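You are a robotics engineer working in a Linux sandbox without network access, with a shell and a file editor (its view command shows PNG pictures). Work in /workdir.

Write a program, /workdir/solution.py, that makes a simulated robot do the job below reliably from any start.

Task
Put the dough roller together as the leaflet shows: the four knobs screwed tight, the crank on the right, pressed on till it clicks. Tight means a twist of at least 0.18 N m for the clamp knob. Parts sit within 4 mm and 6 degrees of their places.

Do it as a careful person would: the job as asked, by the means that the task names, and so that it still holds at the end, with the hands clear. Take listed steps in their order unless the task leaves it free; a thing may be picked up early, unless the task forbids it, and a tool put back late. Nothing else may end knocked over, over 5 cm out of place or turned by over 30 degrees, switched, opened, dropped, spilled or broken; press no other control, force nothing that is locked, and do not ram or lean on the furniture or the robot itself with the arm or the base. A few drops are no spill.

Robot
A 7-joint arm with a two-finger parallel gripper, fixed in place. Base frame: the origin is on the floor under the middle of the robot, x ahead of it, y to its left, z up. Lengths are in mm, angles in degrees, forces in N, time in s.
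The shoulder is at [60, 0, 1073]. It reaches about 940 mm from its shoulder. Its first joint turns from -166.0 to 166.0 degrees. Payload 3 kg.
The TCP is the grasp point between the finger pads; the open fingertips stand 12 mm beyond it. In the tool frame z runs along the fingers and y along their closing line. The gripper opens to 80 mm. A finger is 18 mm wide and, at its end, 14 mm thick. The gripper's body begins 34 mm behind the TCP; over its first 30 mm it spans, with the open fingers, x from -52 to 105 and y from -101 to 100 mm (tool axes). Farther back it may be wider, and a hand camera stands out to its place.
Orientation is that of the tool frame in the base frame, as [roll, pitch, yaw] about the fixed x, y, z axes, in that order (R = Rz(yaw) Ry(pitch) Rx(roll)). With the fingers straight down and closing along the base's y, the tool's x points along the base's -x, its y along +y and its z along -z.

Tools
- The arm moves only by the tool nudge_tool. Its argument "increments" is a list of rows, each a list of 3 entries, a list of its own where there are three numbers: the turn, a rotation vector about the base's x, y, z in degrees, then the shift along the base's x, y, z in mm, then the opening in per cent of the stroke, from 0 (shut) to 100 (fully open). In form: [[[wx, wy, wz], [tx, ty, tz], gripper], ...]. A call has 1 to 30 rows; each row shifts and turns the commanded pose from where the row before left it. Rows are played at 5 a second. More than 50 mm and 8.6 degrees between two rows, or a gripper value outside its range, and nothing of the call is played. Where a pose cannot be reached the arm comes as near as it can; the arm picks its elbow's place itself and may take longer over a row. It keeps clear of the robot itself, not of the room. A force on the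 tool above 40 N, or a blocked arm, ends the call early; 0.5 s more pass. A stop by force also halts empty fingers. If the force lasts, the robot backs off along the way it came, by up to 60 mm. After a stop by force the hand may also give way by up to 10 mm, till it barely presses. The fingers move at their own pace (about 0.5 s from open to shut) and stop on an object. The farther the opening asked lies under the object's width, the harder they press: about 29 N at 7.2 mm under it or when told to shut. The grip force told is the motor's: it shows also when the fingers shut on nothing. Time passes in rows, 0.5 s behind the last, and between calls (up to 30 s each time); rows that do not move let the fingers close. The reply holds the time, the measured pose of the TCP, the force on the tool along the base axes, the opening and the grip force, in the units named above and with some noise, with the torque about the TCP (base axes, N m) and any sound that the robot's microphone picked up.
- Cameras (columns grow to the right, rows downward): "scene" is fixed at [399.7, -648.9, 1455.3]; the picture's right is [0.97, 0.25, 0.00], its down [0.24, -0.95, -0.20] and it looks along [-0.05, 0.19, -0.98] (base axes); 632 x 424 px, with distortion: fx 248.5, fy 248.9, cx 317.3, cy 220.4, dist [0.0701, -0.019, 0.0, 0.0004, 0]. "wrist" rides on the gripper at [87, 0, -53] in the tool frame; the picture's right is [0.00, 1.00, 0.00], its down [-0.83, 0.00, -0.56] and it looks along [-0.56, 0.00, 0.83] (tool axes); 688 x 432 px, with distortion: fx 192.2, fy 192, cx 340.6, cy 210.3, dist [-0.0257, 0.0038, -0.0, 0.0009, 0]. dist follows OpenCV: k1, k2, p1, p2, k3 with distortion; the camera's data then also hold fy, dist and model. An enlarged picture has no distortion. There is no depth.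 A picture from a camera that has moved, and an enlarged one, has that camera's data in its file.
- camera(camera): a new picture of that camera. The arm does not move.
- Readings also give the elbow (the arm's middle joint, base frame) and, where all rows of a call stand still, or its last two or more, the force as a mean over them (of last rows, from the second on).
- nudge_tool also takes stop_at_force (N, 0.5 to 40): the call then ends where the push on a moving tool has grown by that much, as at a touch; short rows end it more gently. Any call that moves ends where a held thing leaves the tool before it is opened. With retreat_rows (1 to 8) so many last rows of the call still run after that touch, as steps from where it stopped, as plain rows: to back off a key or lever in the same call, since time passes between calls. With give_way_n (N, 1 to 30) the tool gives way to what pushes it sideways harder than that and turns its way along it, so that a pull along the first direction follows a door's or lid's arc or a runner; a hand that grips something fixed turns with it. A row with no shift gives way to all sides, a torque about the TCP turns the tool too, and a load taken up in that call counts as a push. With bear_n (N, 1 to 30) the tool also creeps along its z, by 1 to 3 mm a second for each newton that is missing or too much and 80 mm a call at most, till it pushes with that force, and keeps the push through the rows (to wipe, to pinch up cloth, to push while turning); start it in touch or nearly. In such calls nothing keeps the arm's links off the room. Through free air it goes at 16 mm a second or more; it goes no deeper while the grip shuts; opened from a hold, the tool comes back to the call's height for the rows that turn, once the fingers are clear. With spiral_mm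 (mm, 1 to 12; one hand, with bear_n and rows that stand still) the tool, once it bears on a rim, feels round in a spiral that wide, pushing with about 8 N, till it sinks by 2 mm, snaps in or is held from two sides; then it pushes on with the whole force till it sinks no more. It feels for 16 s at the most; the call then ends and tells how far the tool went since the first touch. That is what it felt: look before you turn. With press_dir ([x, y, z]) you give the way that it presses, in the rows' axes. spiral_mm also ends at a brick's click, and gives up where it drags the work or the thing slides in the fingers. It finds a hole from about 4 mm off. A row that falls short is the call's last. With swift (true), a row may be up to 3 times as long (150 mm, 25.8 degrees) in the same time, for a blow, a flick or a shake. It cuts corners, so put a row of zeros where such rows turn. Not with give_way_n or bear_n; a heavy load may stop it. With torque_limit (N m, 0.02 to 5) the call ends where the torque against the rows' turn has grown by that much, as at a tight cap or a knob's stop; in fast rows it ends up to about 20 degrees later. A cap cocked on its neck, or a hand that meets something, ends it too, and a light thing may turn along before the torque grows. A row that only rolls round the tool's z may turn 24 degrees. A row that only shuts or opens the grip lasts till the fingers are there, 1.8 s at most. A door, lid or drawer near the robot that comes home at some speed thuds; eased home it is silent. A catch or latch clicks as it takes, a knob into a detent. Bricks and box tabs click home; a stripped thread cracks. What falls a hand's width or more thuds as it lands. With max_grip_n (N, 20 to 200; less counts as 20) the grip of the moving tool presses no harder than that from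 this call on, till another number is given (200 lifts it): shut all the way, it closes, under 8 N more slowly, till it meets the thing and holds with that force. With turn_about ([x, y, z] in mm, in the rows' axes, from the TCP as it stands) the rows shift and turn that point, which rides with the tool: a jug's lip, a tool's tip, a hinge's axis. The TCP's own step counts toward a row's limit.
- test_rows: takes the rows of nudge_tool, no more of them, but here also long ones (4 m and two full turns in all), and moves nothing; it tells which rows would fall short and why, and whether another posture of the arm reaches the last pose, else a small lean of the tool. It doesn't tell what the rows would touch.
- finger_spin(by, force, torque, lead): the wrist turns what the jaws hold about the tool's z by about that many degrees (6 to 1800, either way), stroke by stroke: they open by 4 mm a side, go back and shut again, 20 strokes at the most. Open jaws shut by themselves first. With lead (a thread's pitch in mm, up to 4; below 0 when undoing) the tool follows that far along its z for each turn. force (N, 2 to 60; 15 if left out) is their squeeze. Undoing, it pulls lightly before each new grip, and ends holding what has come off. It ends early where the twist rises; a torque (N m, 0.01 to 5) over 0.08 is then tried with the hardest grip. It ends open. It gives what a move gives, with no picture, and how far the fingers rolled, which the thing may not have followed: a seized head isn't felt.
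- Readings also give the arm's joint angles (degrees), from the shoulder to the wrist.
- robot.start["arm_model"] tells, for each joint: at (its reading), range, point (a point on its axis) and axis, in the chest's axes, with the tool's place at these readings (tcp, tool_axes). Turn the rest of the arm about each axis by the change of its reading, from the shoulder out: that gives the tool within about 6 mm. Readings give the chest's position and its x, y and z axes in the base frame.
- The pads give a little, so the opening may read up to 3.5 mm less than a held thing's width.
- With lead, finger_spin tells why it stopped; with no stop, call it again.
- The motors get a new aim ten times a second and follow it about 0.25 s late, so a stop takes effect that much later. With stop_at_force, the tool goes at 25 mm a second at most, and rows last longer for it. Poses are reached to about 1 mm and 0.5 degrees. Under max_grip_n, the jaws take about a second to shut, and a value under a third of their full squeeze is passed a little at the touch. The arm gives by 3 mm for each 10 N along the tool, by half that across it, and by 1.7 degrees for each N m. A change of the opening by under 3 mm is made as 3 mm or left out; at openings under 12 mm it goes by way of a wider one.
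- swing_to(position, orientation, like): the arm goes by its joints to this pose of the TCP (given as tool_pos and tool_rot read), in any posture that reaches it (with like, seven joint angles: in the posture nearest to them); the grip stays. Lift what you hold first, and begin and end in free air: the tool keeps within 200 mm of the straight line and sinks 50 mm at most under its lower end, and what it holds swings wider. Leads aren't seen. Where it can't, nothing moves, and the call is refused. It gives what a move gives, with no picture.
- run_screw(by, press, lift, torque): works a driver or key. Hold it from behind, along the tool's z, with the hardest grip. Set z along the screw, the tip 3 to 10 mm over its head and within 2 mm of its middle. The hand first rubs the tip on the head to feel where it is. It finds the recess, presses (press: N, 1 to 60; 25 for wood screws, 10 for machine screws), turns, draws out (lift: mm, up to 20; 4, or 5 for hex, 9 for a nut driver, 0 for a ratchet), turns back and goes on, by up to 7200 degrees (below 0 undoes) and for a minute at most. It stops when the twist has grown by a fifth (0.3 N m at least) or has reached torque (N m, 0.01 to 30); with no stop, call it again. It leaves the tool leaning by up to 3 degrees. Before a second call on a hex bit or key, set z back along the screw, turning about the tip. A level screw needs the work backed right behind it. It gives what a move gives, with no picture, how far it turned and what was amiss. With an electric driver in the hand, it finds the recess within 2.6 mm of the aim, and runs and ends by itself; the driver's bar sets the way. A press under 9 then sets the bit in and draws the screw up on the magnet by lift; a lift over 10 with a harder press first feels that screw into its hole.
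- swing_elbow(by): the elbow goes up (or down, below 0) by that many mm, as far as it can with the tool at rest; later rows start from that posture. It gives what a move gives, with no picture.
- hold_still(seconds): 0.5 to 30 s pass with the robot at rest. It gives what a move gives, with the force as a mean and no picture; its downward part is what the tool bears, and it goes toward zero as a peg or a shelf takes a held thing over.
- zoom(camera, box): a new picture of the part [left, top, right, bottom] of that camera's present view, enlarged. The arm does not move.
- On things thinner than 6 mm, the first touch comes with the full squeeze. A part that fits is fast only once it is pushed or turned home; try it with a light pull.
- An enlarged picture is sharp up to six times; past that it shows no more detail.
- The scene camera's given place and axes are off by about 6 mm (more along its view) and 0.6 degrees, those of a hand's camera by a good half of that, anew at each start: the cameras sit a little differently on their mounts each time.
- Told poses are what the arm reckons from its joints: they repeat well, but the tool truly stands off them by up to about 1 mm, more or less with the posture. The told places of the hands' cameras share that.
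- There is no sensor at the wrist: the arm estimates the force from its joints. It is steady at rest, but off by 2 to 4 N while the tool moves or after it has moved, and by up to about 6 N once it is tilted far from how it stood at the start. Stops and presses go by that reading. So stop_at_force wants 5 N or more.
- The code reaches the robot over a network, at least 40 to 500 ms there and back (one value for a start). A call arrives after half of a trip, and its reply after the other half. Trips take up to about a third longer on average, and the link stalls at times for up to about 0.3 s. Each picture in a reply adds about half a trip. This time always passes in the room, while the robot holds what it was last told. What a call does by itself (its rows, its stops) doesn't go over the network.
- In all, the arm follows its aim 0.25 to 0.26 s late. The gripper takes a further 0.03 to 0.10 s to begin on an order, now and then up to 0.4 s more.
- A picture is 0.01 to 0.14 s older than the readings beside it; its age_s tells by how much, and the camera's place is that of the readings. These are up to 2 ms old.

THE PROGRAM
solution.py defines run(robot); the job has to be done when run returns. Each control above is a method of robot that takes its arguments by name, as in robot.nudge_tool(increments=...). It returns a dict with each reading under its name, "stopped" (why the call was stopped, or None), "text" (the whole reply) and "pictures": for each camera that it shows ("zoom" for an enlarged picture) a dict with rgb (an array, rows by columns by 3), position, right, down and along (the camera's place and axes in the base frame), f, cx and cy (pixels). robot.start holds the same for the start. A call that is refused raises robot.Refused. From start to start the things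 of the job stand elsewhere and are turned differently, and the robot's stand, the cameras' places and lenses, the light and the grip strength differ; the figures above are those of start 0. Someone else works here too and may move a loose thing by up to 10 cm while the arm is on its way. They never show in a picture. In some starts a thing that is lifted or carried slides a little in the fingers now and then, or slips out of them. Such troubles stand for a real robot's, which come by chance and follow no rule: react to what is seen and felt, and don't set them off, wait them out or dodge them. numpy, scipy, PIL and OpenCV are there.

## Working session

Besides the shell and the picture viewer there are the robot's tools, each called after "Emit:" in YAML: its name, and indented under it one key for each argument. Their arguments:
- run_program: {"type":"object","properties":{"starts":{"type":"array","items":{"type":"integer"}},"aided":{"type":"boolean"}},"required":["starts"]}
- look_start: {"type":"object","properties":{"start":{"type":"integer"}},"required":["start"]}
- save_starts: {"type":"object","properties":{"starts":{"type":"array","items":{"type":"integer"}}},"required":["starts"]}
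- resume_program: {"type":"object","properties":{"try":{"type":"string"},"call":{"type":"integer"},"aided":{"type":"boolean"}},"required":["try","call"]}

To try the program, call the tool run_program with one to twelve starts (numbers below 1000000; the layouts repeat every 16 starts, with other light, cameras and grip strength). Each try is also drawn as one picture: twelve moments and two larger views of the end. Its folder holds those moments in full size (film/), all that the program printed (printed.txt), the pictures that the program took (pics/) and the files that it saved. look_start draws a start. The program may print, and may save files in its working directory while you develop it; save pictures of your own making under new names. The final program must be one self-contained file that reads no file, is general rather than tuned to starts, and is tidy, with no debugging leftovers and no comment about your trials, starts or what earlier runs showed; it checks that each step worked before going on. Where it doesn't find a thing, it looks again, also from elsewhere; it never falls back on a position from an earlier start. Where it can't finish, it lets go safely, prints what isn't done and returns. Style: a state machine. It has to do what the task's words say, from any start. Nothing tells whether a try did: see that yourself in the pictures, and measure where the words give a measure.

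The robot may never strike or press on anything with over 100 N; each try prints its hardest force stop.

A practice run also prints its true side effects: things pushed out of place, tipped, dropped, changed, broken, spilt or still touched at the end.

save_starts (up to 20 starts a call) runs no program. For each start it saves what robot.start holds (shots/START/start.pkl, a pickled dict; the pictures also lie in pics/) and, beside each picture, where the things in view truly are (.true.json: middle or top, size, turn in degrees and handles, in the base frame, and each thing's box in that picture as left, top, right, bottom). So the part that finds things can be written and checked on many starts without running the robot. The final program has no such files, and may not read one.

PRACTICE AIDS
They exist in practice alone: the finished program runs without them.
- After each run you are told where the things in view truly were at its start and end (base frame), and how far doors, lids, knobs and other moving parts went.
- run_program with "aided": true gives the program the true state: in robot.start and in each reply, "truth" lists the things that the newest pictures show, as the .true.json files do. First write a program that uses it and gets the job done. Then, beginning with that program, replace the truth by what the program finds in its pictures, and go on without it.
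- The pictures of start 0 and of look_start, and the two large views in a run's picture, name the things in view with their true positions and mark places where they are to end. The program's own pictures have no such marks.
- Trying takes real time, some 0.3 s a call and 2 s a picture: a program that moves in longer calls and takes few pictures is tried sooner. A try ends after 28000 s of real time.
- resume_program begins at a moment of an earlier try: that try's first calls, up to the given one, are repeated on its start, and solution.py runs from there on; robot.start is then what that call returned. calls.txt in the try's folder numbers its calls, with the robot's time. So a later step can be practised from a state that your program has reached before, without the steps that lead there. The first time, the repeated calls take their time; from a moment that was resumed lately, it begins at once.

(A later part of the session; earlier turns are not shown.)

```bash
cd /workdir && cat src/g_plan.py src/h_pilot.py src/z_debug.py
```

```text
# --------------------------------------------------------------------------
# Planning: how to take a part, fit it or put it down, and where to look from
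# --------------------------------------------------------------------------

MAX_LEAN = 62.0                     # of the fingers, from the vertical
LEAST_ROOM, AMPLE_ROOM = 1.5, 25.0
APPROACH = 65.0                     # the hand comes in straight over this distance
STANDOFF = 9.0                      # a part is lined up this far from where it enters
SIGHT = unit([-0.3, 0, 1])          # a line of sight that passes the fingers, in tool axes

Grasp = namedtuple("Grasp", "grip opening")
# seat: the part's pose in the frame; depth: how far out it is let go; end: the tool's last pose
Insertion = namedtuple("Insertion", "seat depth end")


def cheapest(options, refine, tries):
    """The best of (cost, option) pairs as (cost, result); refine(option) gives a further cost and the result."""
    best = (np.inf, None)
    for cost, option in sorted(options, key=lambda pair: pair[0])[:tries]:
        if cost > best[0] - 0.3:
            break
        extra, result = refine(option)
        if cost + extra < best[0]:
            best = (cost + extra, result)
    return best


def crowding(room):
    return np.inf if room < LEAST_ROOM else max(0, 5 - room) ** 2 / 6


def drawn_back(T, mm):
    return shifted(T, -mm * T[:3, 2])


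def hand_at(T, opening):
    return Thing(make_hand(round(min(opening, STROKE)), True), T)


def share_seen(thing, eye, others):
    """How much of a thing's outline the other things leave in view."""
    E = thing.shape.outline(apply(inv(thing.pose), eye))
    hidden = np.zeros(len(E), bool)
    for shape, T in others:
        hidden |= shape.hides(apply(inv(T), eye), apply(inv(T) @ thing.pose, E[:, :3]), 0.0)
    return 1 - E[hidden, 6].sum() / E[:, 6].sum()


class Planner:
    def __init__(self, arm, scene):
        self.arm, self.scene = arm, scene

    def effort(self, T):
        """How awkward a tool pose is for the arm."""
        lean = angle_between(T[:3, 2], -Z)
        return np.inf if lean > MAX_LEAN else (lean / 35) ** 2 + (T[2, 1] / 0.4) ** 2 + self.arm.posture(T)[1]

    def room(self, things, far, but=None):
        """How far things are from the table and all that is on it, or far if that is less."""
        others = self.scene.everything(but)
        for thing in things:
            far = gap(thing, others, min(far, lowest(thing) - self.scene.level))
        return far

    def way_in(self, T, opening, but=None):
        """The room that the open hand has at T and on its way there."""
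        return self.room([hand_at(drawn_back(T, mm), opening) for mm in (0, 18, 40, APPROACH)], 6.0, but)

    def posture(self, *way):
        """The best posture from which to take the tool through some poses, as (cost over the easiest, joints)."""
        def refine(q):
            room = AMPLE_ROOM
            for T in way[::-1]:
                q, before = self.arm.posture(T, q)[0], q
                if q is None or np.abs(q - before).max() > 90:
                    return np.inf, None
                room = self.room([self.arm.links(q)[0]], room)
            return crowding(room / 4), q

        postures, costs = self.arm.postures(way[-1])
        return cheapest(zip(costs - min(costs, default=0), postures), refine, 40)

    def grasp(self, thing, use, failed=()):
        """The best way to take a loose part; use(held, width) tells what it costs to go on from there."""
        floor = max(self.scene.level, lowest(thing))

        def refine(grip):
            T, held = thing.pose @ grip.tool, Thing(thing.shape, inv(grip.tool))
            ways = []
            for opening in sorted({min(grip.width + spare, STROKE) for spare in (20, 12, 7)}, reverse=True):
                hand = hand_at(T, opening)
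                room = gap(hand, [thing], min(6.0, lowest(hand) - floor + 1))
                if room > LEAST_ROOM:
                    room = min(room, self.way_in(T, opening, thing) - 0.5)
                ways.append((crowding(room), opening))
                if room > 4:
                    break
            cost, opening = min(ways, key=lambda way: way[0])
            if np.isfinite(cost):
                cost += self.posture(drawn_back(T, APPROACH), T)[0]
            if np.isfinite(cost):
                fingers = Thing(make_hand(round(grip.width)), np.eye(4))
                cost += 3 * (1 - share_seen(held, self.arm.mount[:3, 3], [fingers])) ** 2 + use(held, grip.width)[0]
            return cost, Grasp(grip, opening)

        options = []
        for grip in grips_of(thing.shape):
            T = thing.pose @ grip.tool
            if T[2, 2] < -0.4 and lowest(hand_at(T, grip.width + 7)) > floor + LEAST_ROOM:
                again = sum(np.all(np.less(apart(T, other), (10, 25))) for other in failed)
                options.append((grip.cost + self.effort(T) + 2 * again, grip))
        return cheapest([pair for pair in options if np.isfinite(pair[0])], refine, 500)

    def tool_for(self, seat, held, out):
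        """The tool's pose that holds a part so many mm out of its seat."""
        return self.scene.frame @ shifted(seat, out * JOINTS[held.shape].way) @ inv(held.pose)

    def insertion(self, held, width, present=None):
        """The best way to bring a held part to a free seat, or to keep to a present one."""
        joint = JOINTS[held.shape]

        def refine(seat):
            last, best = seat @ pose(R=turn(Z, -joint.twist)), (np.inf, None)
            way = self.tool_for(seat, held, joint.mouth + STANDOFF), self.tool_for(last, held, joint.stop)
            for early in np.arange(0, joint.early + 1, 3):
                if early / 15 < best[0]:
                    room = self.way_in(self.tool_for(last, held, joint.stop + early), width + 8)
                    turning = [self.tool_for(seat @ pose(R=turn(Z, -angle)), held, joint.mouth)
                               for angle in range(0, joint.twist + 1, 20)]
                    if room > LEAST_ROOM:
                        room = self.room([hand_at(T, width) for T in turning], room)
                    best = min(best, (early / 15 + crowding(room), Insertion(seat, joint.stop + early, way[1])),
                               key=lambda pair: pair[0])
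            if not best[1]:
                return best
            return best[0] + self.posture(*way)[0] + self.effort(way[1]) * bool(joint.twist), best[1]

        options = []
        for seat in (pose(p, R) for p in self.scene.free_seats(held.shape) for R in joint.turns):
            T = self.tool_for(seat, held, joint.stop)
            if T[2, 2] < -0.4:
                topples = 2 * max(0, seat[2, 0]) if held.shape is CRANK else 0
                change = 0 if present is None else sum(apart(seat, present)) / 15
                options.append((self.effort(T) + topples + change, seat))
        return cheapest([pair for pair in options if np.isfinite(pair[0])], refine, 12)

    def free_spots(self, size):
        """Places on the board, or on the table between the things, with so much room all round."""
        scene, spots = self.scene, []
        ground = [scene.machine()[0], *scene.around.values()]
        hull = cv2.convexHull(np.float32([c[:2] for thing in ground for c in corners(thing)]))
        P = scene.frame[:3, 3] + np.mgrid[-440:441:20, -440:441:20, 0:1].reshape(3, -1).T
        P = P[[cv2.pointPolygonTest(hull, (p[0], p[1]), True) > size for p in P.tolist()]]

        def clear(P, things):
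            return np.all([shape.distance(apply(inv(T), P + 8 * Z)) > size for shape, T in things], axis=0)

        spots += list(P[clear(P, scene.everything())])
        if BOARD in scene.around:
            P = apply(scene.around[BOARD].pose, np.mgrid[-105 + size:60 - size:15, -125 + size:125 - size:15,
                                                         BOARD_H:BOARD_H + 1].reshape(3, -1).T)
            spots += list(P[clear(P, scene.standing())])
        return spots

    def attitudes(self, held):
        """The tilts of the tool at which a held part can be let go on a level place, with their costs."""
        found = []
        for rank, (axis, angle, slack) in enumerate(STANDS[held.shape]):
            off, tilt = min((abs(angle_between(pointing_down(0, tilt) @ held.pose[:3, :3] @ axis, Z) - angle)
                             + abs(tilt) / 50, tilt) for tilt in np.arange(-55, 56, 2.5))
            if off < slack:
                found.append((2 * rank + off / slack + (tilt / 45) ** 2, tilt))
        return found

    def easing(self, held, width):
        """The cost of putting a held part down, wherever that may be."""
        return min(self.attitudes(held), default=(np.inf, None))

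    def resting(self, held, width):
        """The tool's pose that puts a held part down where it is easy to take again."""
        def refine(T):
            return crowding(self.way_in(T, width + 8)) + self.posture(shifted(T, 35 * Z), T)[0], T

        spots = self.free_spots(held.shape.radius + 12)
        spots.sort(key=lambda p: abs(np.linalg.norm((p - self.arm.shoulder)[:2]) - 520))
        options = []
        for (cost, tilt), spot, yaw in itertools.product(self.attitudes(held), spots[:40:4], range(0, 360, 45)):
            T = pose(R=pointing_down(self.arm.azimuth(spot) + yaw, tilt))
            part = Thing(held.shape, T @ held.pose)
            T[:3, 3] = spot - (*middle(part)[:2], lowest(part))
            options.append((cost + self.effort(T), T))
        return cheapest([pair for pair in options if np.isfinite(pair[0])], refine, 150)

    def view_pose(self, target, yaw, tilt, distance):
        """A tool pose from which the camera sees the target; yaw counts from the way out from the robot."""
        R = pointing_down(self.arm.azimuth(target) + yaw, tilt)
        return pose(target - R @ (SIGHT * distance + self.arm.mount[:3, 3]), R)

    def vantages(self, thing, distance, riders, avoid=()):
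        """Two tool poses with a free view of a thing from different sides; riders(T) is the hand with its load."""
        target, places = middle(thing), []
        others = [t for t in self.scene.standing() if np.linalg.norm(middle(t) - target) > 8]
        for yaw, tilt in itertools.product(range(-135, 181, 45), (-15, 5, 25)):
            for farther in (0, 50, 100):
                T = self.view_pose(target, yaw, tilt, distance + farther)
                q, cost = self.arm.posture(T)
                if q is not None and self.room(riders(T, q), AMPLE_ROOM) >= AMPLE_ROOM:
                    cost += farther / 60 + 8 * (1 - share_seen(thing, (T @ self.arm.mount)[:3, 3], others))
                    cost += sum(np.all(np.less(apart(T, other), (60, 15))) for other in avoid)
                    places.append((cost, T, q, T[:3, :3] @ SIGHT))
                    break

        def pair_cost(pair):
            (a, _, qa, first), (b, _, qb, second) = pair
            travel = np.abs(qa - self.arm.joints).max() + np.abs(qb - qa).max()
            return a + b + travel / 150 + (max(0, 45 - angle_between(first, second)) / 10) ** 2

        return [place[1] for place in min(itertools.permutations(places, 2), key=pair_cost, default=places)]


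# --------------------------------------------------------------------------
# Moving about the table
# --------------------------------------------------------------------------

class Setback(Exception):
    """A step didn't work."""


class Pilot:
    """Moves the hand and its load without touching anything, and looks at things."""

    def __init__(self, arm, scene):
        self.arm, self.scene, self.plan = arm, scene, Planner(arm, scene)
        self.held, self.width = None, 0.0       # the load in the tool's axes, and how wide it is where it is held
        self.lost = None                        # where a part that has gone astray was last known to be
        self.visited = []                       # vantages taken for the present part

    def load(self):
        return [self.held] if self.held else []

    def riders(self, T, q=None):
        """What moves with the tool, if that stands at T and the joints at q."""
        things = [hand_at(T, self.arm.width)] + [Thing(shape, T @ inside) for shape, inside in self.load()]
        return things if q is None else things + [self.arm.links(q)[0]]

    def holding(self):
        return self.arm.width > max(self.width - 6, self.width / 6)

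    def check_load(self):
        if self.held and not self.holding():
            self.lost, self.held = self.riders(self.arm.tool)[1], None
            raise Setback(f"the {self.lost.shape.name} has slipped out of the fingers")

    def ensure(self, done):
        """To be called on each move through free air."""
        self.check_load()
        if not done:
            raise Setback(f"a move was stopped: {self.arm.reply['stopped']}")

    def route(self, T, *further):
        """The lowest swing to T that is free: its start and end, raised as needed, and the joints at its end."""
        arm, routes = self.arm, []
        goal = self.plan.posture(T, *further)[1]
        for rise in (0, 40, 80, 130, 190, 260, 340) if goal is not None else ():
            height = min(arm.tool[2, 3], T[2, 3]) + rise
            start, end = (shifted(U, max(0, height - U[2, 3]) * Z) for U in (arm.tool, T))
            first = arm.posture(start, arm.joints)[0] if height > arm.tool[2, 3] else arm.joints
            last = arm.posture(end, goal)[0]
            if first is not None and last is not None:
                room = AMPLE_ROOM
                for q in arm.joint_path(first, last, 5):
                    room = self.plan.room(self.riders(arm.links(q)[1], q), room)
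                routes.append((room, start, end, last))
                if room >= AMPLE_ROOM:
                    break
        room, *route = max(routes, key=lambda r: r[0], default=(0,))
        if room < 8:
            raise Setback("there is no free way")
        return route

    def travel(self, T, *further):
        """Goes to T, and arrives in a posture that suits the further poses as well."""
        arm = self.arm
        if np.any(np.greater(apart(T, arm.tool), (30, 6))):
            start, end, q = self.route(T, *further)
            log("  route up", start[2, 3] - arm.tool[2, 3], "down", end[2, 3] - T[2, 3], "to", T)  # dbg
            if start[2, 3] > arm.tool[2, 3] + 1:
                self.ensure(arm.line(start, step=25.0, rest=0))
            self.ensure(arm.swing(end, q))
        self.ensure(arm.line(T, step=25.0))

    def back_off(self, far=APPROACH):
        """Draws the hand out of a tight place by the freest way."""
        T = self.arm.tool
        way = max((-T[:3, 2], Z, unit(Z - T[:3, 2])), key=lambda way: round(
            self.plan.room([thing for mm in (8, 16, 28, 45) for thing in self.riders(shifted(T, mm * way))], 3.0)))
        self.ensure(self.arm.line(shifted(T, far * way), step=10.0, rest=0))

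    def get_clear(self):
        if self.plan.room(self.riders(self.arm.tool), AMPLE_ROOM) < AMPLE_ROOM:
            self.back_off()

    def look(self, thing, margin):
        return self.arm.look(corners(thing), margin, self.load())

    def look_round(self, thing, distance, margin):
        """Two views of a thing from different sides."""
        views = []
        for T in self.plan.vantages(thing, distance, self.riders, self.visited):
            self.travel(T)
            self.visited.append(T)
            views.append(self.look(thing, margin))
        if not views:
            raise Setback(f"there is no view of the {thing.shape.name}")
        return views

    def station(self, aside, tilt):
        """Goes high above the table, so many mm to the side of the frame; gives the line that it overlooks."""
        arm, ahead = self.arm, self.scene.frame[:3, 3] - self.arm.shoulder
        radius = np.linalg.norm(ahead[:2])
        yaw = heading(ahead) + np.degrees(aside / radius)
        R, out = pointing_down(yaw, tilt), turn(Z, yaw) @ X
        under = np.r_[arm.shoulder[:2], self.scene.level] + radius * out
        self.travel(pose(under + 30 * out + 390 * Z - R @ arm.mount[:3, 3], R))
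        return under + np.outer((-200, 360), out)

    def overview(self, asides):
        """Views of the whole table, from the nearer end to the other."""
        if np.cross(self.scene.frame[:3, 3] - self.arm.shoulder, self.arm.tool[:3, 3] - self.arm.shoulder)[2] > 0:
            asides = asides[::-1]
        return [self.arm.look(self.station(aside, 10), 0, self.load()) for aside in asides]

    def circle_frame(self):
        """Views of the frame from all round."""
        frame, views = self.scene.machine()[0], []
        for yaw, tilt in ((90, 15), (90, -20), (0, -25), (-90, -20), (-90, 15)):
            T = self.plan.view_pose(frame.pose[:3, 3] + 50 * Z, yaw, tilt, 280)
            q = self.arm.posture(T)[0]
            if q is not None and self.plan.room(self.riders(T, q), AMPLE_ROOM) > 10:
                self.travel(T)
                views.append(self.look(frame, 30))
        return views

    def watch_frame(self, views):
        """Keeps track of the frame; if it has been moved, finds it again and calls that a setback."""
        scene = self.scene
        if not scene.follow_frame(views):
            for view in views: shot("moved", view, scene.machine())  # dbg
            views = self.overview((-70, 70))
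            guesses = [frame.pose for view in views for frame, _ in sight_frame(view, [scene.level], scene.table, 0.1)
                       if apart(frame.pose, scene.frame)[1] < 60]
            scene.follow_frame(views, [shifted(T, (scene.level - T[2, 3]) * Z) for T in guesses])
            for view in views: shot("refind", view, scene.machine())  # dbg
            raise Setback("the frame isn't where it was")

    def measure_load(self, view):
        """Finds how the part sits in the fingers; it may have slid or turned between them."""
        shape, tool = self.held.shape, view.tool
        (x, y, z), tcp, T = tool[:3, :3].T, tool[:3, 3], tool @ self.held.pose
        wobble = 4 if shape is CRANK else 0.8
        stiffness = stiffness_of((3, 0.5, 3, wobble, 7, wobble), tool[:3, :3], tcp - T[:3, 3])
        view.cover, others = view.cover[:1], self.scene.standing()
        slid = [shifted(about(tcp, turn(y, angle)) @ T, slide) for angle in (0, -7, 7, -15, 15)
                for slide in (0 * z, 5 * z, -4 * x, 4 * x)]
        same, other = (appraise(shape, starts, [view], stiffness, others, least=0.15) for starts in (slid[:1], slid))
        thing, support = other if other.support.share > same.support.share + 0.04 else same
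        log("  in hand", same.support, other.support, "moved", difference(inv(tool) @ thing.pose, self.held.pose) * np.repeat((1, 57.3), 3), "w", self.arm.width, truly(thing))  # dbg
        view.cover.append(thing)
        if support.share < 0.25:
            shot("hand", view, [thing])  # dbg
            raise Setback(f"the {shape.name} isn't seen in the fingers")
        phase = heading(thing.pose[:3, :3].T @ T[:3, 0]) if shape is KNOB else 0
        self.held = Thing(shape, inv(tool) @ thing.pose @ pose(R=turn(Z, phase)))

    def let_go(self):
        self.arm.grip(self.width + 8)
        part, self.held = self.riders(self.arm.tool)[1], None
        return part


def log(*items):  # dbg
    def text(x):  # dbg
        if isinstance(x, Support): return "s%.2f/m%.0f/n%d" % x  # dbg
        if isinstance(x, np.ndarray) and x.shape == (4, 4): return "[%.1f %.1f %.1f | %.1f %.1f %.1f]" % (*x[:3, 3], *Rotation.from_matrix(x[:3, :3]).as_euler("xyz", degrees=True))  # dbg
        if isinstance(x, (np.ndarray, list, tuple)): return "(" + " ".join(map(text, x)) + ")"  # dbg
        return "%.2f" % x if isinstance(x, (float, np.floating)) else str(x)  # dbg
    LOG.append(" ".join(map(text, items)))  # dbg
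    if ECHO: print(LOG[-1], file=ECHO[0], flush=True)  # dbg
LOG, ECHO = [], []  # dbg
def cpu():  # dbg
    import time  # dbg
    return "cpu %.0f wall %.0f" % (time.process_time() - T0[0], time.time() - T0[1])  # dbg
import time; T0 = (time.process_time(), time.time())  # dbg
TRUTH, SHOTS = [[]], [0]  # dbg
NAMES = {"frame": "roller frame", "tall block": "tall bearing block", "top block": "top bearing block", "knob": "clamp knob", "board": "parts board"}  # dbg
def truly(thing):  # dbg
    c = apply(thing.pose, {"frame": (0, 0, 72), "drive roller": (9, 0, 0), "crank": (27, 0, 36), "board": (0, 0, 11), "leaflet": (0, 82, 133)}.get(thing.shape.name, (0, 0, 0)))  # dbg
    L = [c - x["centre"] for x in TRUTH[0] if x["name"] == NAMES.get(thing.shape.name, thing.shape.name)]  # dbg
    return "err(%.1f %.1f %.1f)" % tuple(min(L, key=np.linalg.norm)) if L else ""  # dbg
def shot(tag, view, things):  # dbg
    if not ECHO: return  # dbg
    im = view.rgb[..., ::-1].copy()  # dbg
    for t in things:  # dbg
        if t.shape is CRADLE: continue  # dbg
        for uv in Edges(view, *t, [o for o in things if o is not t and o.shape not in (BOARD, CRADLE)]).uv if not any(t is c for c in view.cover) else view.project(apply(t.pose, t.shape.outline(apply(inv(t.pose), view.eye))[:, :3]))[0]:  # dbg
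            cv2.circle(im, tuple(np.round(np.clip(uv, -99, 999) * 16).astype(int)), 12, (0, 255, 0), -1, cv2.LINE_AA, 4)  # dbg
    SHOTS[0] += 1; cv2.imwrite("s%03d_%s.jpg" % (SHOTS[0], tag), im); log("    shot", SHOTS[0], tag)  # dbg
QUICK = True  # dbg
def trace(trouble):  # dbg
    import traceback  # dbg
    if not isinstance(trouble, Setback): log("BUG", traceback.format_exc()); print(traceback.format_exc())  # dbg
CALLS = [0]  # dbg
def pack(x):  # dbg
    if isinstance(x, Thing): return ("THING", x.shape.name, x.pose)  # dbg
    if isinstance(x, Shape): return ("SHAPE", x.name)  # dbg
    if isinstance(x, list): return [pack(y) for y in x]  # dbg
    if isinstance(x, dict): return {k.name: pack(v) for k, v in x.items()}  # dbg
    if isinstance(x, Insertion): return ("INS", *x)  # dbg
    if isinstance(x, Grasp): return ("GRASP", tuple(x.grip), x.opening)  # dbg
    return x  # dbg
def keep(job, state):  # dbg
    import pickle  # dbg
    if not ECHO or not job.scene: return  # dbg
    skip = ("arm", "scene", "pilot", "plan", "views", "robot", "reply", "lens", "find_frame", "next_step")  # dbg
    d = {n: {k: pack(v) for k, v in vars(o).items() if k not in skip} for n, o in (("job", job), ("scene", job.scene), ("pilot", job.pilot), ("arm", job.arm))}  # dbg
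    if job.plan and job.plan.room([job.arm.links(job.arm.joints)[0]], 30.0) < 30: log("  FOREARM", job.plan.room([job.arm.links(job.arm.joints)[0]], 30.0), job.arm.joints)  # dbg
    pickle.dump((CALLS[0], state.__name__, d), open("states.pkl", "ab")); log("    call", CALLS[0])  # dbg
def run(robot, plain=run):  # dbg
    class Tap:  # dbg
        start, Refused = robot.start, robot.Refused  # dbg
        def __getattr__(self, name):  # dbg
            def call(**kw):  # dbg
                CALLS[0] += 1; reply = getattr(robot, name)(**kw)  # dbg
                t = reply.get("truth")  # dbg
                if t and reply.get("pictures"): TRUTH[0] = t.get("things", t) if isinstance(t, dict) else t  # dbg
                for l in reply["text"].splitlines():  # dbg
                    if l.startswith("heard"): log("  HEARD", l)  # dbg
                if reply.get("stopped") and ("blocked" in reply["stopped"] or "limit at" in reply["stopped"]): log("  STOP", name, str(kw)[:300], reply["text"].replace("\n", " | "))  # dbg
                return reply  # dbg
            return call  # dbg
    ECHO.append(open("log.txt", "w"))  # dbg
    plain(Tap())  # dbg
    print(cpu())  # dbg
```

```bash
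cd /workdir && cat src/a_geometry.py src/b_parts.py
```

```text
import functools
import itertools
from collections import Counter, namedtuple

import cv2
import numpy as np
from scipy.spatial.transform import Rotation

# --------------------------------------------------------------------------
# Poses (4 x 4 matrices; mm and degrees)
# --------------------------------------------------------------------------

X, Y, Z = np.eye(3)


def unit(v):
    return np.asarray(v, float) / np.linalg.norm(v)


def turn(axis, degrees):
    return Rotation.from_rotvec(np.asarray(axis, float) * degrees, degrees=True).as_matrix()


def rotvec(R):
    return Rotation.from_matrix(R).as_rotvec(degrees=True)


def pose(p=(0, 0, 0), R=np.eye(3)):
    T = np.eye(4)
    T[:3, :3], T[:3, 3] = R, p
    return T


def inv(T):
    return pose(-T[:3, :3].T @ T[:3, 3], T[:3, :3].T)


def apply(T, P):
    return np.asarray(P, float) @ T[:3, :3].T + T[:3, 3]


def shifted(T, d):
    return pose(T[:3, 3] + d, T[:3, :3])


def heading(v):
    return np.degrees(np.arctan2(v[1], v[0]))


def angle_between(a, b):
    return np.degrees(np.arccos(np.clip(unit(a) @ unit(b), -1, 1)))


def apart(A, B):
    """How far two poses differ, in mm and in degrees."""
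    cosine = ((A[:3, :3] * B[:3, :3]).sum() - 1) / 2
    return np.linalg.norm(A[:3, 3] - B[:3, 3]), np.degrees(np.arccos(np.clip(cosine, -1, 1)))


def across(v):
    """A direction square to v."""
    return unit(np.cross(v, np.eye(3)[np.argmin(np.abs(v))]))


def about(point, R):
    """The move that turns by R about a point."""
    return pose(point - R @ point, R)


def ring(count):
    a = (np.arange(count) + 0.5) * 2 * np.pi / count
    return np.cos(a)[:, None], np.sin(a)[:, None]


def spread(lo, hi, step):
    count = max(1, int(round(abs(hi - lo) / step)))
    return lo + (np.arange(count) + 0.5) * (hi - lo) / count


# --------------------------------------------------------------------------
# Shapes: solids to hide and bump into, edges to fit, skin to match in colour
# --------------------------------------------------------------------------

Thing = namedtuple("Thing", "shape pose")


class Shape:
    def __init__(self, name, step=3.0, colour=None, lift=10.0, berth=0.0):
        self.name, self.step, self.berth = name, step, berth        # berth: how far to keep off its solids
        self.colour, self.lift = colour, lift       # its main colour, and about how high over its origin that is
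        self.boxes, self.cylinders, self.flanks = [], [], []
        self.rests, self.twins = [], []     # the ways in which it can lie; moves that leave it looking alike
        self.phases = [np.eye(4)]           # turns about its z to try, if it has a pattern all round
        self.edges = np.zeros((0, 14))      # point, tangent, two face normals, weight, group
        self.skin = np.zeros((0, 8))        # point, normal, colour, area

    def add_edges(self, P, T, n1, n2, weight):
        rows = np.zeros((len(P), 14))
        rows[:, :3], rows[:, 3:6], rows[:, 6:9], rows[:, 9:12], rows[:, 12] = P, T, n1, n2, weight
        rows[:, 13] = self.edges[-1, 13] + 1 if len(self.edges) else 0
        self.edges = np.vstack([self.edges, rows])

    def add_skin(self, P, N, colour, area):
        rows = np.zeros((len(P), 8))
        rows[:, :3], rows[:, 3:6], rows[:, 6], rows[:, 7] = P, N, -1 if colour is None else colour, area / len(P)
        self.skin = np.vstack([self.skin, rows])

    def line(self, a, b, n1, n2, weight=1.0):
        a, b = np.array(a, float), np.array(b, float)
        s = spread(0, 1, self.step / np.linalg.norm(b - a))[:, None]
        self.add_edges(a + s * (b - a), unit(b - a), n1, n2, weight)

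    def circle(self, centre, normal, radius, weight=1.0, rim=False, step=None):
        """A circle on a face; a rim is also seen from the side."""
        u = np.roll(np.abs(normal), 1)
        v = np.cross(normal, u)
        c, s = ring(int(2 * np.pi * radius / (step or self.step)) + 4)
        out = c * u + s * v
        self.add_edges(centre + radius * out, c * v - s * u, normal, out if rim else normal, weight)

    def box(self, lo, hi, colour=None, weight=1.0, foot=None):
        """A box; foot is the weight of its lowest edges if they differ."""
        ends = np.array([lo, hi], float)
        self.boxes.append(ends)
        for k, (i, j) in enumerate(((1, 2), (2, 0), (0, 1))):
            for a, b in itertools.product((0, 1), repeat=2):
                pts = ends.copy()
                pts[:, i], pts[:, j] = ends[a, i], ends[b, j]
                w = foot if foot is not None and pts[1, 2] == ends[0, 2] else weight
                if w:
                    self.line(*pts, np.eye(3)[i] * (2 * a - 1), np.eye(3)[j] * (2 * b - 1), w)
            grid = np.array(list(itertools.product(spread(*ends[:, i], 2 * self.step),
                                                   spread(*ends[:, j], 2 * self.step))))
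            for side in (0, 1):
                P = np.zeros((len(grid), 3))
                P[:, k], P[:, [i, j]] = ends[side, k], grid
                self.add_skin(P, np.eye(3)[k] * (2 * side - 1), colour, np.prod((ends[1] - ends[0])[[i, j]]))

    def cylinder(self, a, b, radius, colour=None, weight=1.0, rims=(1.0, 1.0)):
        """A cylinder from a to b along one of the axes."""
        a, b = np.array(a, float), np.array(b, float)
        axis = unit(b - a)
        self.cylinders.append((a, b, radius))
        if weight:
            self.flanks.append((a, b, radius, weight))
        u = np.roll(np.abs(axis), 1)
        c, s = ring(max(6, int(np.pi * radius / self.step)))
        out = c * u + s * np.cross(axis, u)
        length = np.linalg.norm(b - a)
        steps, radii = spread(0, length, 2 * self.step), spread(0, radius, 2 * self.step)
        for t in steps:
            self.add_skin(a + t * axis + radius * out, out, colour, 2 * np.pi * radius * length / len(steps))
        for end, normal, w in ((a, -axis, rims[0]), (b, axis, rims[1])):
            for r in radii:
                self.add_skin(end + r * out, normal, colour, 2 * np.pi * r * radius / len(radii))
            if w:
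                self.circle(end, normal, radius, w, rim=True)

    def cut(self, centre, axis, radius):
        """Takes the edges and the skin away where a round groove or hole runs."""
        def outside(P):
            return np.linalg.norm(np.cross(P[:, :3] - centre, axis), axis=1) > radius
        self.edges = self.edges[outside(self.edges)]
        self.skin[~outside(self.skin), 6] = -1

    def outline(self, eye):
        """Edge points that face the eye: points, tangents, weights, outward normals, groups."""
        E = self.edges
        look = eye - E[:, :3]
        look /= np.linalg.norm(look, axis=1)[:, None]
        f1, f2 = (look * E[:, 6:9]).sum(1), (look * E[:, 9:12]).sum(1)
        border = (f1 > 0.03) != (f2 > 0.03)
        out = np.where(border[:, None], E[:, 6:9] + E[:, 9:12], 0)
        rounded = np.abs((E[:, 6:9] * E[:, 9:12]).sum(1) - 0.7) < 0.1      # such an edge shows only as a border
        seen = border | ((f1 > 0.03) & ~rounded)
        rows = [np.c_[E[:, :6], E[:, 12] * np.where(border, 1, 0.7), out, E[:, 13]][seen]]
        for k, (a, b, radius, weight) in enumerate(self.flanks):
            axis = unit(b - a)
            d = eye - a - axis * ((eye - a) @ axis)
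            far = np.linalg.norm(d)
            if far > 1.3 * radius:
                c = radius / far
                s = spread(0, 1, self.step / np.linalg.norm(b - a))[:, None]
                for side in (-1, 1):
                    n = (c * d + side * np.sqrt(1 - c * c) * np.cross(axis, d)) / far
                    rest = np.r_[axis, weight, n, -1 - k]
                    rows.append(np.c_[a + s * (b - a) + radius * n, np.tile(rest, (len(s), 1))])
        return np.vstack(rows)

    def hides(self, eye, P, grow):
        """Which points lie in or behind the solids, these grown by so much."""
        D = P - eye
        D = np.where(np.abs(D) < 1e-9, 1e-9, D)
        hidden = np.zeros(len(P), bool)
        for lo, hi in self.boxes:
            t0, t1 = (lo - grow - eye) / D, (hi + grow - eye) / D
            near, far = np.minimum(t0, t1).max(1), np.maximum(t0, t1).min(1)
            hidden |= (near < far) & (near < 1) & (far > 0)
        for a, b, radius in self.cylinders:
            length = np.linalg.norm(b - a)
            axis = (b - a) / length
            e0, de = (eye - a) @ axis, D @ axis
            t0, t1 = (-grow - e0) / de, (length + grow - e0) / de
            o, d = eye - a - e0 * axis, D - de[:, None] * axis
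            dd, od = (d * d).sum(1) + 1e-9, d @ o
            disc = od * od - dd * (o @ o - (radius + grow) ** 2)
            root = np.sqrt(np.maximum(disc, 0))
            near = np.maximum(np.minimum(t0, t1), (-od - root) / dd)
            far = np.minimum(np.maximum(t0, t1), (-od + root) / dd)
            hidden |= (disc > 0) & (near < far) & (near < 1) & (far > 0)
        return hidden

    def distance(self, P):
        """How far each point is from the solids; below zero inside."""
        best = np.full(len(P), np.inf)
        gaps = [np.maximum(lo - P, P - hi) for lo, hi in self.boxes]
        for a, b, radius in self.cylinders:
            length = np.linalg.norm(b - a)
            along = (P - a) @ (b - a) / length
            across = np.sqrt(np.maximum(((P - a) ** 2).sum(1) - along ** 2, 0))
            gaps.append(np.c_[across - radius, np.maximum(-along, along - length)])
        for g in gaps:
            best = np.minimum(best, np.linalg.norm(np.maximum(g, 0), axis=1) + np.minimum(g.max(1), 0))
        return best - self.berth

    def probe(self):
        """Points all over it, for telling how near it comes to something."""
        box_corners = [c for box in self.boxes for c in itertools.product(*box.T)]
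        return np.vstack([self.skin[:, :3], self.edges[:, :3], np.reshape(box_corners, (-1, 3))])

    def bounds(self):
        return np.array([self.probe.min(0) - self.berth, self.probe.max(0) + self.berth])

    def radius(self):
        return np.linalg.norm(self.bounds[1] - self.bounds[0]) / 2


def middle(thing):
    return apply(thing.pose, thing.shape.bounds.mean(0))


def corners(thing):
    return apply(thing.pose, list(itertools.product(*thing.shape.bounds.T)))


def lowest(thing):
    return (thing.shape.probe @ thing.pose[2, :3]).min() + thing.pose[2, 3]


def gap(thing, others, far):
    """How near a thing comes to the others, or far if that is less; below zero where they overlap."""
    centre = middle(thing)
    for other in others:
        if np.linalg.norm(centre - middle(other)) < thing.shape.radius + other.shape.radius + far:
            for a, b in ((thing, other), (other, thing)):
                P = apply(inv(b.pose) @ a.pose, a.shape.probe)
                P = P[((P > b.shape.bounds[0] - far) & (P < b.shape.bounds[1] + far)).all(1)]
                if len(P):
                    far = min(far, b.shape.distance(P).min())
    return far


def overlap(a, b, depth=4.0):
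    """Whether one of two things reaches that deep into the other."""
    def inside(a, b):
        P = a.shape.skin[:, :3] - depth * a.shape.skin[:, 3:6]
        return b.shape.distance(apply(inv(b.pose) @ a.pose, P)).min() < 0
    return gap(a, [b], 1.0) < 1.0 and (inside(a, b) or inside(b, a))


# --------------------------------------------------------------------------
# The dough roller's parts and the things around them
# --------------------------------------------------------------------------

RED, PINK, NOT_RED, CREAM, BLACK, STEEL, WOOD, BRASS, MIRROR, EDGE = range(10)

WALL_X, STUD_Y = 88.0, 27.0         # the studs stand at +-WALL_X, +-STUD_Y in the frame
SHAFT_Z, STUD_TOP = 74.5, 144.0     # heights over the frame's foot
TALL_H, TOP_H, KNOB_H = 42.0, 20.0, 20.0
BOARD_H, KNOB_LOBES = 8.0, 12
COLLAR_X, SHAFT_END = 103.0, 117.0  # along the drive roller, from its middle
CRANK_THROW, HUB_LENGTH = 56.0, 20.3


def rest_on(shape, R, height, yaws):
    """Notes a way in which the shape can lie: its axes, its origin's height and the headings that differ."""
    shape.rests.append((R, height, yaws))


def make_frame():
    """Origin under its middle, the label at -y, so that its right side is +x."""
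    s = Shape("frame", 4.0, RED)
    s.box((-109.8, -69.8, 2), (109.8, 69.8, 18.3), RED, weight=0.4, foot=0.15)
    for x in (-WALL_X, WALL_X):
        s.box((x - 7.9, -37.8, 21.2), (x + 7.9, 37.8, SHAFT_Z), RED, foot=0.4)
        s.cut((x, 0, SHAFT_Z), X, 7.0)
        for y in (-STUD_Y, STUD_Y):
            s.cylinder((x, y, SHAFT_Z), (x, y, STUD_TOP - 1), 3.87, weight=0.3, rims=(0, 0))
            s.circle(np.array([x, y, STUD_TOP]), Z, 3.0, step=1.2)
    s.skin = s.skin[~((np.abs(s.skin[:, 0]) < 63) & (np.abs(s.skin[:, 1] + 54) < 11) & (s.skin[:, 5] > 0))]
    for y in (-58.5, -49.5):
        s.add_skin(np.c_[spread(-58, 58, 4.0), np.full((29, 2), (y, 21.3))], Z, NOT_RED, 1200.0)
    corners = [(-60.2, -61.3, 21.3), (60.2, -61.3, 21.3), (60.2, -46.8, 21.3), (-60.2, -46.8, 21.3)]
    for k in range(4):
        s.line(corners[k - 1], corners[k], Z, Z, 2.0)
    rest_on(s, np.eye(3), 0, range(0, 360, 12))
    return s


def make_roller(name, drive):
    """Along x; the drive roller has its collar and its long end at +x."""
    s = Shape(name, 3.0, STEEL)
    s.cylinder((-76, 0, 0), (76, 0, 0), 20.0, STEEL, rims=(0, 0))
    cos, sin = ring(44)
    out, along = cos * Y + sin * Z, cos * Z - sin * Y
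    for side in (-X, X):        # the two edges of each chamfer
        s.add_edges(76 * side + 20 * out, along, out, (out + 2 * side) / np.sqrt(5), 2.0)
        s.add_edges(78 * side + 18 * out, along, side, (2 * out + side) / np.sqrt(5), 2.0)
    s.cylinder((-98.4, 0, 0), (-78, 0, 0), 6.0, STEEL, weight=0.4, rims=(2.0, 0))
    if drive:
        s.cylinder((78, 0, 0), (99.2, 0, 0), 6.0, STEEL, weight=0.4, rims=(0, 0))
        s.cylinder((99.2, 0, 0), (COLLAR_X, 0, 0), 9.6, BRASS, rims=(2.0, 2.0))
        s.cylinder((COLLAR_X, 0, 0), (SHAFT_END - 0.8, 0, 0), 6.0, STEEL, weight=0.4, rims=(0, 2.0))
    else:
        s.cylinder((78, 0, 0), (98.4, 0, 0), 6.0, STEEL, weight=0.4, rims=(0, 2.0))
    rest_on(s, np.eye(3), 23, range(0, 360 if drive else 180, 10))
    s.twins = [pose(R=turn(Z, 180))] if drive else []
    return s


def make_block(name, height, colour, grooves):
    """Origin in its middle, its length along y; grooves tells on which of its z faces they run."""
    s, h = Shape(name, 2.0, colour), height / 2 - 0.1
    s.box((-7.9, -37.85, -h), (7.9, 37.85, h), colour)
    for side in grooves:
        s.cut((0, 0, side * h), X, 7.0)
        a = np.radians(spread(0, 180, 22.5))[:, None]
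        for face in (-1, 1):
            s.line((-7.9, face * 6.5, side * h), (7.9, face * 6.5, side * h), side * Z, side * Z, 0.7)
            s.add_edges(face * 7.9 * X + side * h * Z + 6.4 * (np.cos(a) * Y - side * np.sin(a) * Z),
                        np.sin(a) * Y + side * np.cos(a) * Z, face * X, face * X, 1.0)
    for y in (-STUD_Y, STUD_Y):
        on_face = np.abs(s.skin[:, 5]) > 0.5
        s.skin[on_face & (np.hypot(s.skin[:, 0], s.skin[:, 1] - y) < 5.8), 6] = -1
        for side in (-1, 1):
            s.circle(np.array([0, y, side * h]), side * Z, 4.6, 1.5, step=1.8)
    rest_on(s, np.eye(3), height / 2, range(0, 180, 12))
    rest_on(s, turn(Y, 90), 8, range(0, 360 // len(grooves), 12))
    rest_on(s, turn(X, 90), 38, range(0, 360 // len(grooves), 15))
    if len(grooves) == 1:
        rest_on(s, turn(Y, 180), height / 2, range(0, 180, 12))
        s.twins = [pose(R=turn(Y, 180))]
    return s


def make_knob():
    """Origin in its middle; the threaded hole opens towards -z."""
    s = Shape("knob", 1.6, BLACK)
    s.cylinder((0, 0, -4.5), (0, 0, 8.2), 12.2, BLACK, weight=0.3, rims=(0, 0))
    s.cylinder((0, 0, -10), (0, 0, -4.5), 8.05, BLACK, weight=0.3, rims=(1.0, 0))
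    s.circle(-10 * Z, -Z, 4.2)
    s.flanks[0] = (*s.flanks[0][:2], 12.65, 0.3)
    cos, sin = ring(5 * KNOB_LOBES)
    phase, out = KNOB_LOBES * np.arctan2(sin, cos), cos * X + sin * Y
    radius = 12.35 + 0.47 * np.cos(phase)
    along = radius * np.cross(Z, out) - 0.47 * KNOB_LOBES * np.sin(phase) * out
    along /= np.linalg.norm(along, axis=1)[:, None]
    side = np.cross(along, Z)
    s.add_edges(0.9 * radius * out + 10.05 * Z, along, Z, side, 0.8)
    s.add_edges(radius * out + 8.2 * Z, along, (side + Z) / np.sqrt(2), side, 0.6)
    s.add_edges(radius * out - 4.5 * Z, along, -Z, side, 0.6)
    rest_on(s, np.eye(3), KNOB_H / 2, [0])
    rest_on(s, turn(Y, 180), KNOB_H / 2, [0])
    rest_on(s, turn(Y, 90), 12.5, range(0, 360, 20))
    s.twins = [pose(R=turn(Y, 180))]
    s.phases = [pose(R=turn(Z, third * 120 / KNOB_LOBES)) for third in (0, -1, 1)]
    return s


def make_crank():
    """Origin in the socket's mouth, z along hub and handle, x along the arm."""
    s = Shape("crank", 2.0, STEEL)
    s.cylinder((0, 0, 0), (0, 0, HUB_LENGTH), 12.0, STEEL)
    s.circle(np.zeros(3), -Z, 7.0, 0.5)
    s.box((11, -7.3, 14.2), (63.7, 7.3, 19.0), MIRROR)
    s.cylinder((CRANK_THROW, 0, 30), (CRANK_THROW, 0, 68), 9.95, WOOD, rims=(0, 0))
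    s.cylinder((CRANK_THROW, 0, 68), (CRANK_THROW, 0, 70.5), 8.6, WOOD, weight=0, rims=(0, 0.6))
    s.cylinder((CRANK_THROW, 0, 19), (CRANK_THROW, 0, 30), 8.0, WOOD, weight=0, rims=(0, 0))
    rest_on(s, np.eye(3), 4, range(0, 360, 15))
    for side in (-90, 90):
        rest_on(s, turn(X, side), 12, range(0, 360, 12))
    s.twins = [about(10 * Z, turn(axis, angle)) for axis in (X, Z) for angle in (-11, 11)]
    return s


def make_board():
    """The parts board with the peg and the rest for the crank."""
    s = Shape("board", 6.0, WOOD)
    s.box((-105, -125, 0), (105, 125, BOARD_H - 0.5), WOOD, foot=0.3)
    s.step = 1.5
    s.cylinder((75, 30, BOARD_H), (75, 30, 20), 5.0, rims=(0, 1.0))
    s.box((63, 80, BOARD_H), (87, 92, 22), foot=0)
    rest_on(s, np.eye(3), 0, range(0, 360, 10))
    s.twins = [pose(R=turn(Z, 180))]
    return s


def make_slab(name, lo, hi):
    s = Shape(name, 12.0)
    s.box(lo, hi)
    return s


def make_leaflet():
    """A sheet with three rows of red drawings that leans back on a stand; origin under its lowest row."""
    s = Shape("leaflet", 12.0, RED, lift=27.0, berth=35.0)
    foot, up, normal = np.array([0, -14.0, 3]), turn(X, -30) @ Z, turn(X, -30) @ -Y

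    def on_sheet(across, along):
        return np.array([foot + u * X + w * up for u in across for w in along])

    border = on_sheet((-210, 210), (0, 297))[[0, 1, 3, 2]]
    for k in range(4):
        s.line(border[k - 1], border[k], normal, normal)
    for u, w in itertools.product((-136, 0, 136), (27, 115, 203)):
        drawing = on_sheet(u + np.array([-16, 0, 16]), (w - 4, w + 4))
        s.add_skin(drawing, normal, RED if (u, w) == (0, 27) else PINK, 1500.0)
        s.add_skin(on_sheet((u - 62, u + 62), (w, w + 30)), normal, NOT_RED, 500.0)
        s.add_skin(on_sheet((u - 20, u + 20), [w + 64]), normal, NOT_RED, 500.0)
    s.boxes = [np.array([(-209, y + 11, z - 16), (209, 166, z + 16)]) for _, y, z in on_sheet([0], spread(0, 297, 37))]
    rest_on(s, np.eye(3), 0, range(0, 360, 10))
    return s


@functools.lru_cache(None)
def make_hand(opening, whole=False):
    """The gripper in the tool frame; whole adds the camera and the arm's last link."""
    s, y = Shape("hand"), opening / 2
    for lo, hi in (((-9, y, -9), (9, y + 14.5, 12)), ((-10, y + 5, -24), (10, y + 22, -9)),
                   ((-10.5, y, -34), (10.5, y + 26.5, -24))):
        s.boxes += [np.array([lo, hi]), np.array([hi, lo]) * (1, -1, 1)]
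    s.boxes += [((-20, -102, -55), (20, 102, -34)), ((-27, -104, -80), (27, 104, -55)),
                ((-32, -104, -145), (32, 104, -80)), ((-54, -24, -92), (-25, 24, -47))]
    if whole:
        s.boxes += [((68, -14, -85), (108, 14, -45)), ((20, -14, -105), (85, 14, -60)),
                    ((-48, -48, -290), (48, 48, -105))]
    s.boxes = [np.sort(np.array(b, float), axis=0) for b in s.boxes]
    return s


def make_forearm():
    """Origin in the wrist's middle, y along the wrist's axis, z away from the elbow; it bulges to one side."""
    s = Shape("forearm", 20.0, berth=6.0)
    s.cylinder((0, -56, 0), (0, 120, 0), 54.0)
    s.cylinder((0, 120, 0), (0, 132, 0), 38.0)
    s.box((-38, 20, -200), (38, 114, -40))
    s.cylinder((0, 0, -330), (0, 0, -170), 60.0)
    return s


FRAME = make_frame()
DRIVE, PLAIN = make_roller("drive roller", True), make_roller("plain roller", False)
TALL = make_block("tall block", TALL_H, CREAM, (-1, 1))
TOP = make_block("top block", TOP_H, RED, (-1,))
KNOB, CRANK = make_knob(), make_crank()
BOARD, LEAFLET = make_board(), make_leaflet()
CRADLE = make_slab("cradle", (-135, -90, 0), (135, 90, BOARD_H - 1))
FOREARM = make_forearm()
ROLLERS = (DRIVE, PLAIN)


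# --------------------------------------------------------------------------
# How the parts go together, and how they can be held and put down
# --------------------------------------------------------------------------

# seats: where its origin ends, in the frame's axes; turns: the ways round that fit; way: the way out of the seat;
# mouth: how far out it comes free; stop: how far out a straight push ends; early: how far out it may be let go;
# twist: how far it is screwed on before it is let go.
Joint = namedtuple("Joint", "seats turns way mouth stop early twist", defaults=(0, 0, 0))


def rolls(axis, first=np.eye(3), step=15):
    return [turn(axis, angle) @ first for angle in range(0, 360, step)]


def on_walls(height, ys=(0,)):
    return [np.array([x, y, height]) for x in (-WALL_X, WALL_X) for y in ys]


UPPER_SHAFT_Z = SHAFT_Z + TALL_H
STUD_FREE = STUD_TOP - UPPER_SHAFT_Z - TOP_H
JOINTS = {      # in the leaflet's order
    DRIVE: Joint([SHAFT_Z * Z], rolls(X), Z, 22.0),
    TALL: Joint(on_walls(SHAFT_Z + TALL_H / 2), [np.eye(3), turn(X, 180), turn(Y, 180), turn(Z, 180)],
                Z, STUD_TOP - SHAFT_Z, early=36),
    PLAIN: Joint([UPPER_SHAFT_Z * Z], rolls(X) + rolls(X, turn(Z, 180)), Z, 22.0),
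    TOP: Joint(on_walls(UPPER_SHAFT_Z + TOP_H / 2), [np.eye(3), turn(Z, 180)], Z, STUD_FREE + TOP_H, early=19),
    KNOB: Joint(on_walls(UPPER_SHAFT_Z + TOP_H + KNOB_H / 2, (-STUD_Y, STUD_Y)), rolls(Z),
                Z, STUD_FREE, stop=STUD_FREE - 0.8, twist=60),
    CRANK: Joint([np.array([COLLAR_X, 0, SHAFT_Z])], rolls(X, turn(Y, 90)), X, SHAFT_END - COLLAR_X)}

# How a part may be let go on the table, the best first: an axis of it, its angle to the vertical, the slack.
STANDS = {DRIVE: [(X, 90, 6)], PLAIN: [(X, 90, 6)],
          TALL: [(Z, 0, 10), (Z, 180, 10), (X, 0, 25), (X, 180, 25), (Y, 0, 4), (Y, 180, 4)],
          TOP: [(Z, 0, 20), (X, 0, 25), (X, 180, 25), (Z, 180, 20), (Y, 0, 4), (Y, 180, 4)],
          KNOB: [(Z, 0, 22), (Z, 90, 16), (Z, 180, 25)],
          CRANK: [(Y, 0, 16), (Y, 180, 16)]}

Grip = namedtuple("Grip", "tool width cost")      # the tool's pose in the part's axes


def grip_at(point, closing, approach, width, cost):
    return [Grip(pose(point, np.c_[np.cross(y, approach), y, approach]), width, cost) for y in (closing, -closing)]


def flat_grips(centre, size, axis, cost):
    """Grips on two opposite faces of a box, from all sides and to several depths."""
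    grips, closing = [], np.eye(3)[axis]
    for angle in range(0, 360, 15):
        approach = turn(closing, angle) @ across(closing)
        edge = (np.array(size) / 2 / (np.abs(approach) + 1e-9)).min()
        for depth, extra in ((7, 0.1), (4, 0), (1, 0.6), (-2, 1.3)):
            grips += grip_at(centre - (edge - depth) * approach, closing, approach, size[axis], cost + extra)
    return grips


def round_grips(centre, axis, width, leans, backs, cost, step=15):
    """Grips across a cylinder; leans maps the angles towards its axis to their cost, backs the TCP's distances."""
    grips = []
    for angle in np.arange(0, 360, step):
        square = turn(axis, angle) @ across(axis)
        for (lean, a), (back, b) in itertools.product(leans.items(), backs.items()):
            approach = square * np.cos(np.radians(lean)) + axis * np.sin(np.radians(lean))
            grips += grip_at(centre - back * approach, np.cross(axis, square), approach, width, cost + a + b)
    return grips


@functools.lru_cache(None)
def grips_of(shape):
    if shape in ROLLERS:
        leans = {a: abs(a) / 40 for a in np.arange(-30, 31, 7.5)}
        return [grip for x in (0, -15, 15)
                for grip in round_grips(x * X, X, 40, leans, {2: 0, 6: 0.6}, abs(x) / 12, 7.5)]
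    if shape is KNOB:
        return round_grips(2 * Z, Z, 25.5, {a: 0 for a in range(-90, 91, 15)}, {4: 0, 7: 0.6}, 0, 22.5)
    if shape is CRANK:
        leans, backs = {a: abs(a) / 60 for a in range(-90, 46, 15)}, {3: 0, 6: 0.6, 8: 1.8}
        return ([grip for z in (34, 40, 47, 54, 61)
                 for grip in round_grips(CRANK_THROW * X + z * Z, Z, 20, leans, backs, abs(z - 40) / 20)]
                + flat_grips(CRANK_THROW * X + 42.4 * Z, (16, 16, 56.3), 2, 1.0)
                + flat_grips(29 * X + 16.6 * Z, (8, 14.6, 4.8), 2, 1.5)
                + flat_grips(HUB_LENGTH / 2 * Z, (18, 18, HUB_LENGTH), 2, 2.0))
    height = TALL_H if shape is TALL else TOP_H
    return (flat_grips(0 * Y, (16, 76, height), 0, 0) + flat_grips(0 * Y, (16, 76, height), 1, 0.5)
            + [grip for y in (-14, 14) for axis in (0, 2) for grip in flat_grips(y * Y, (16, 48, height), axis, 1.0)])
```

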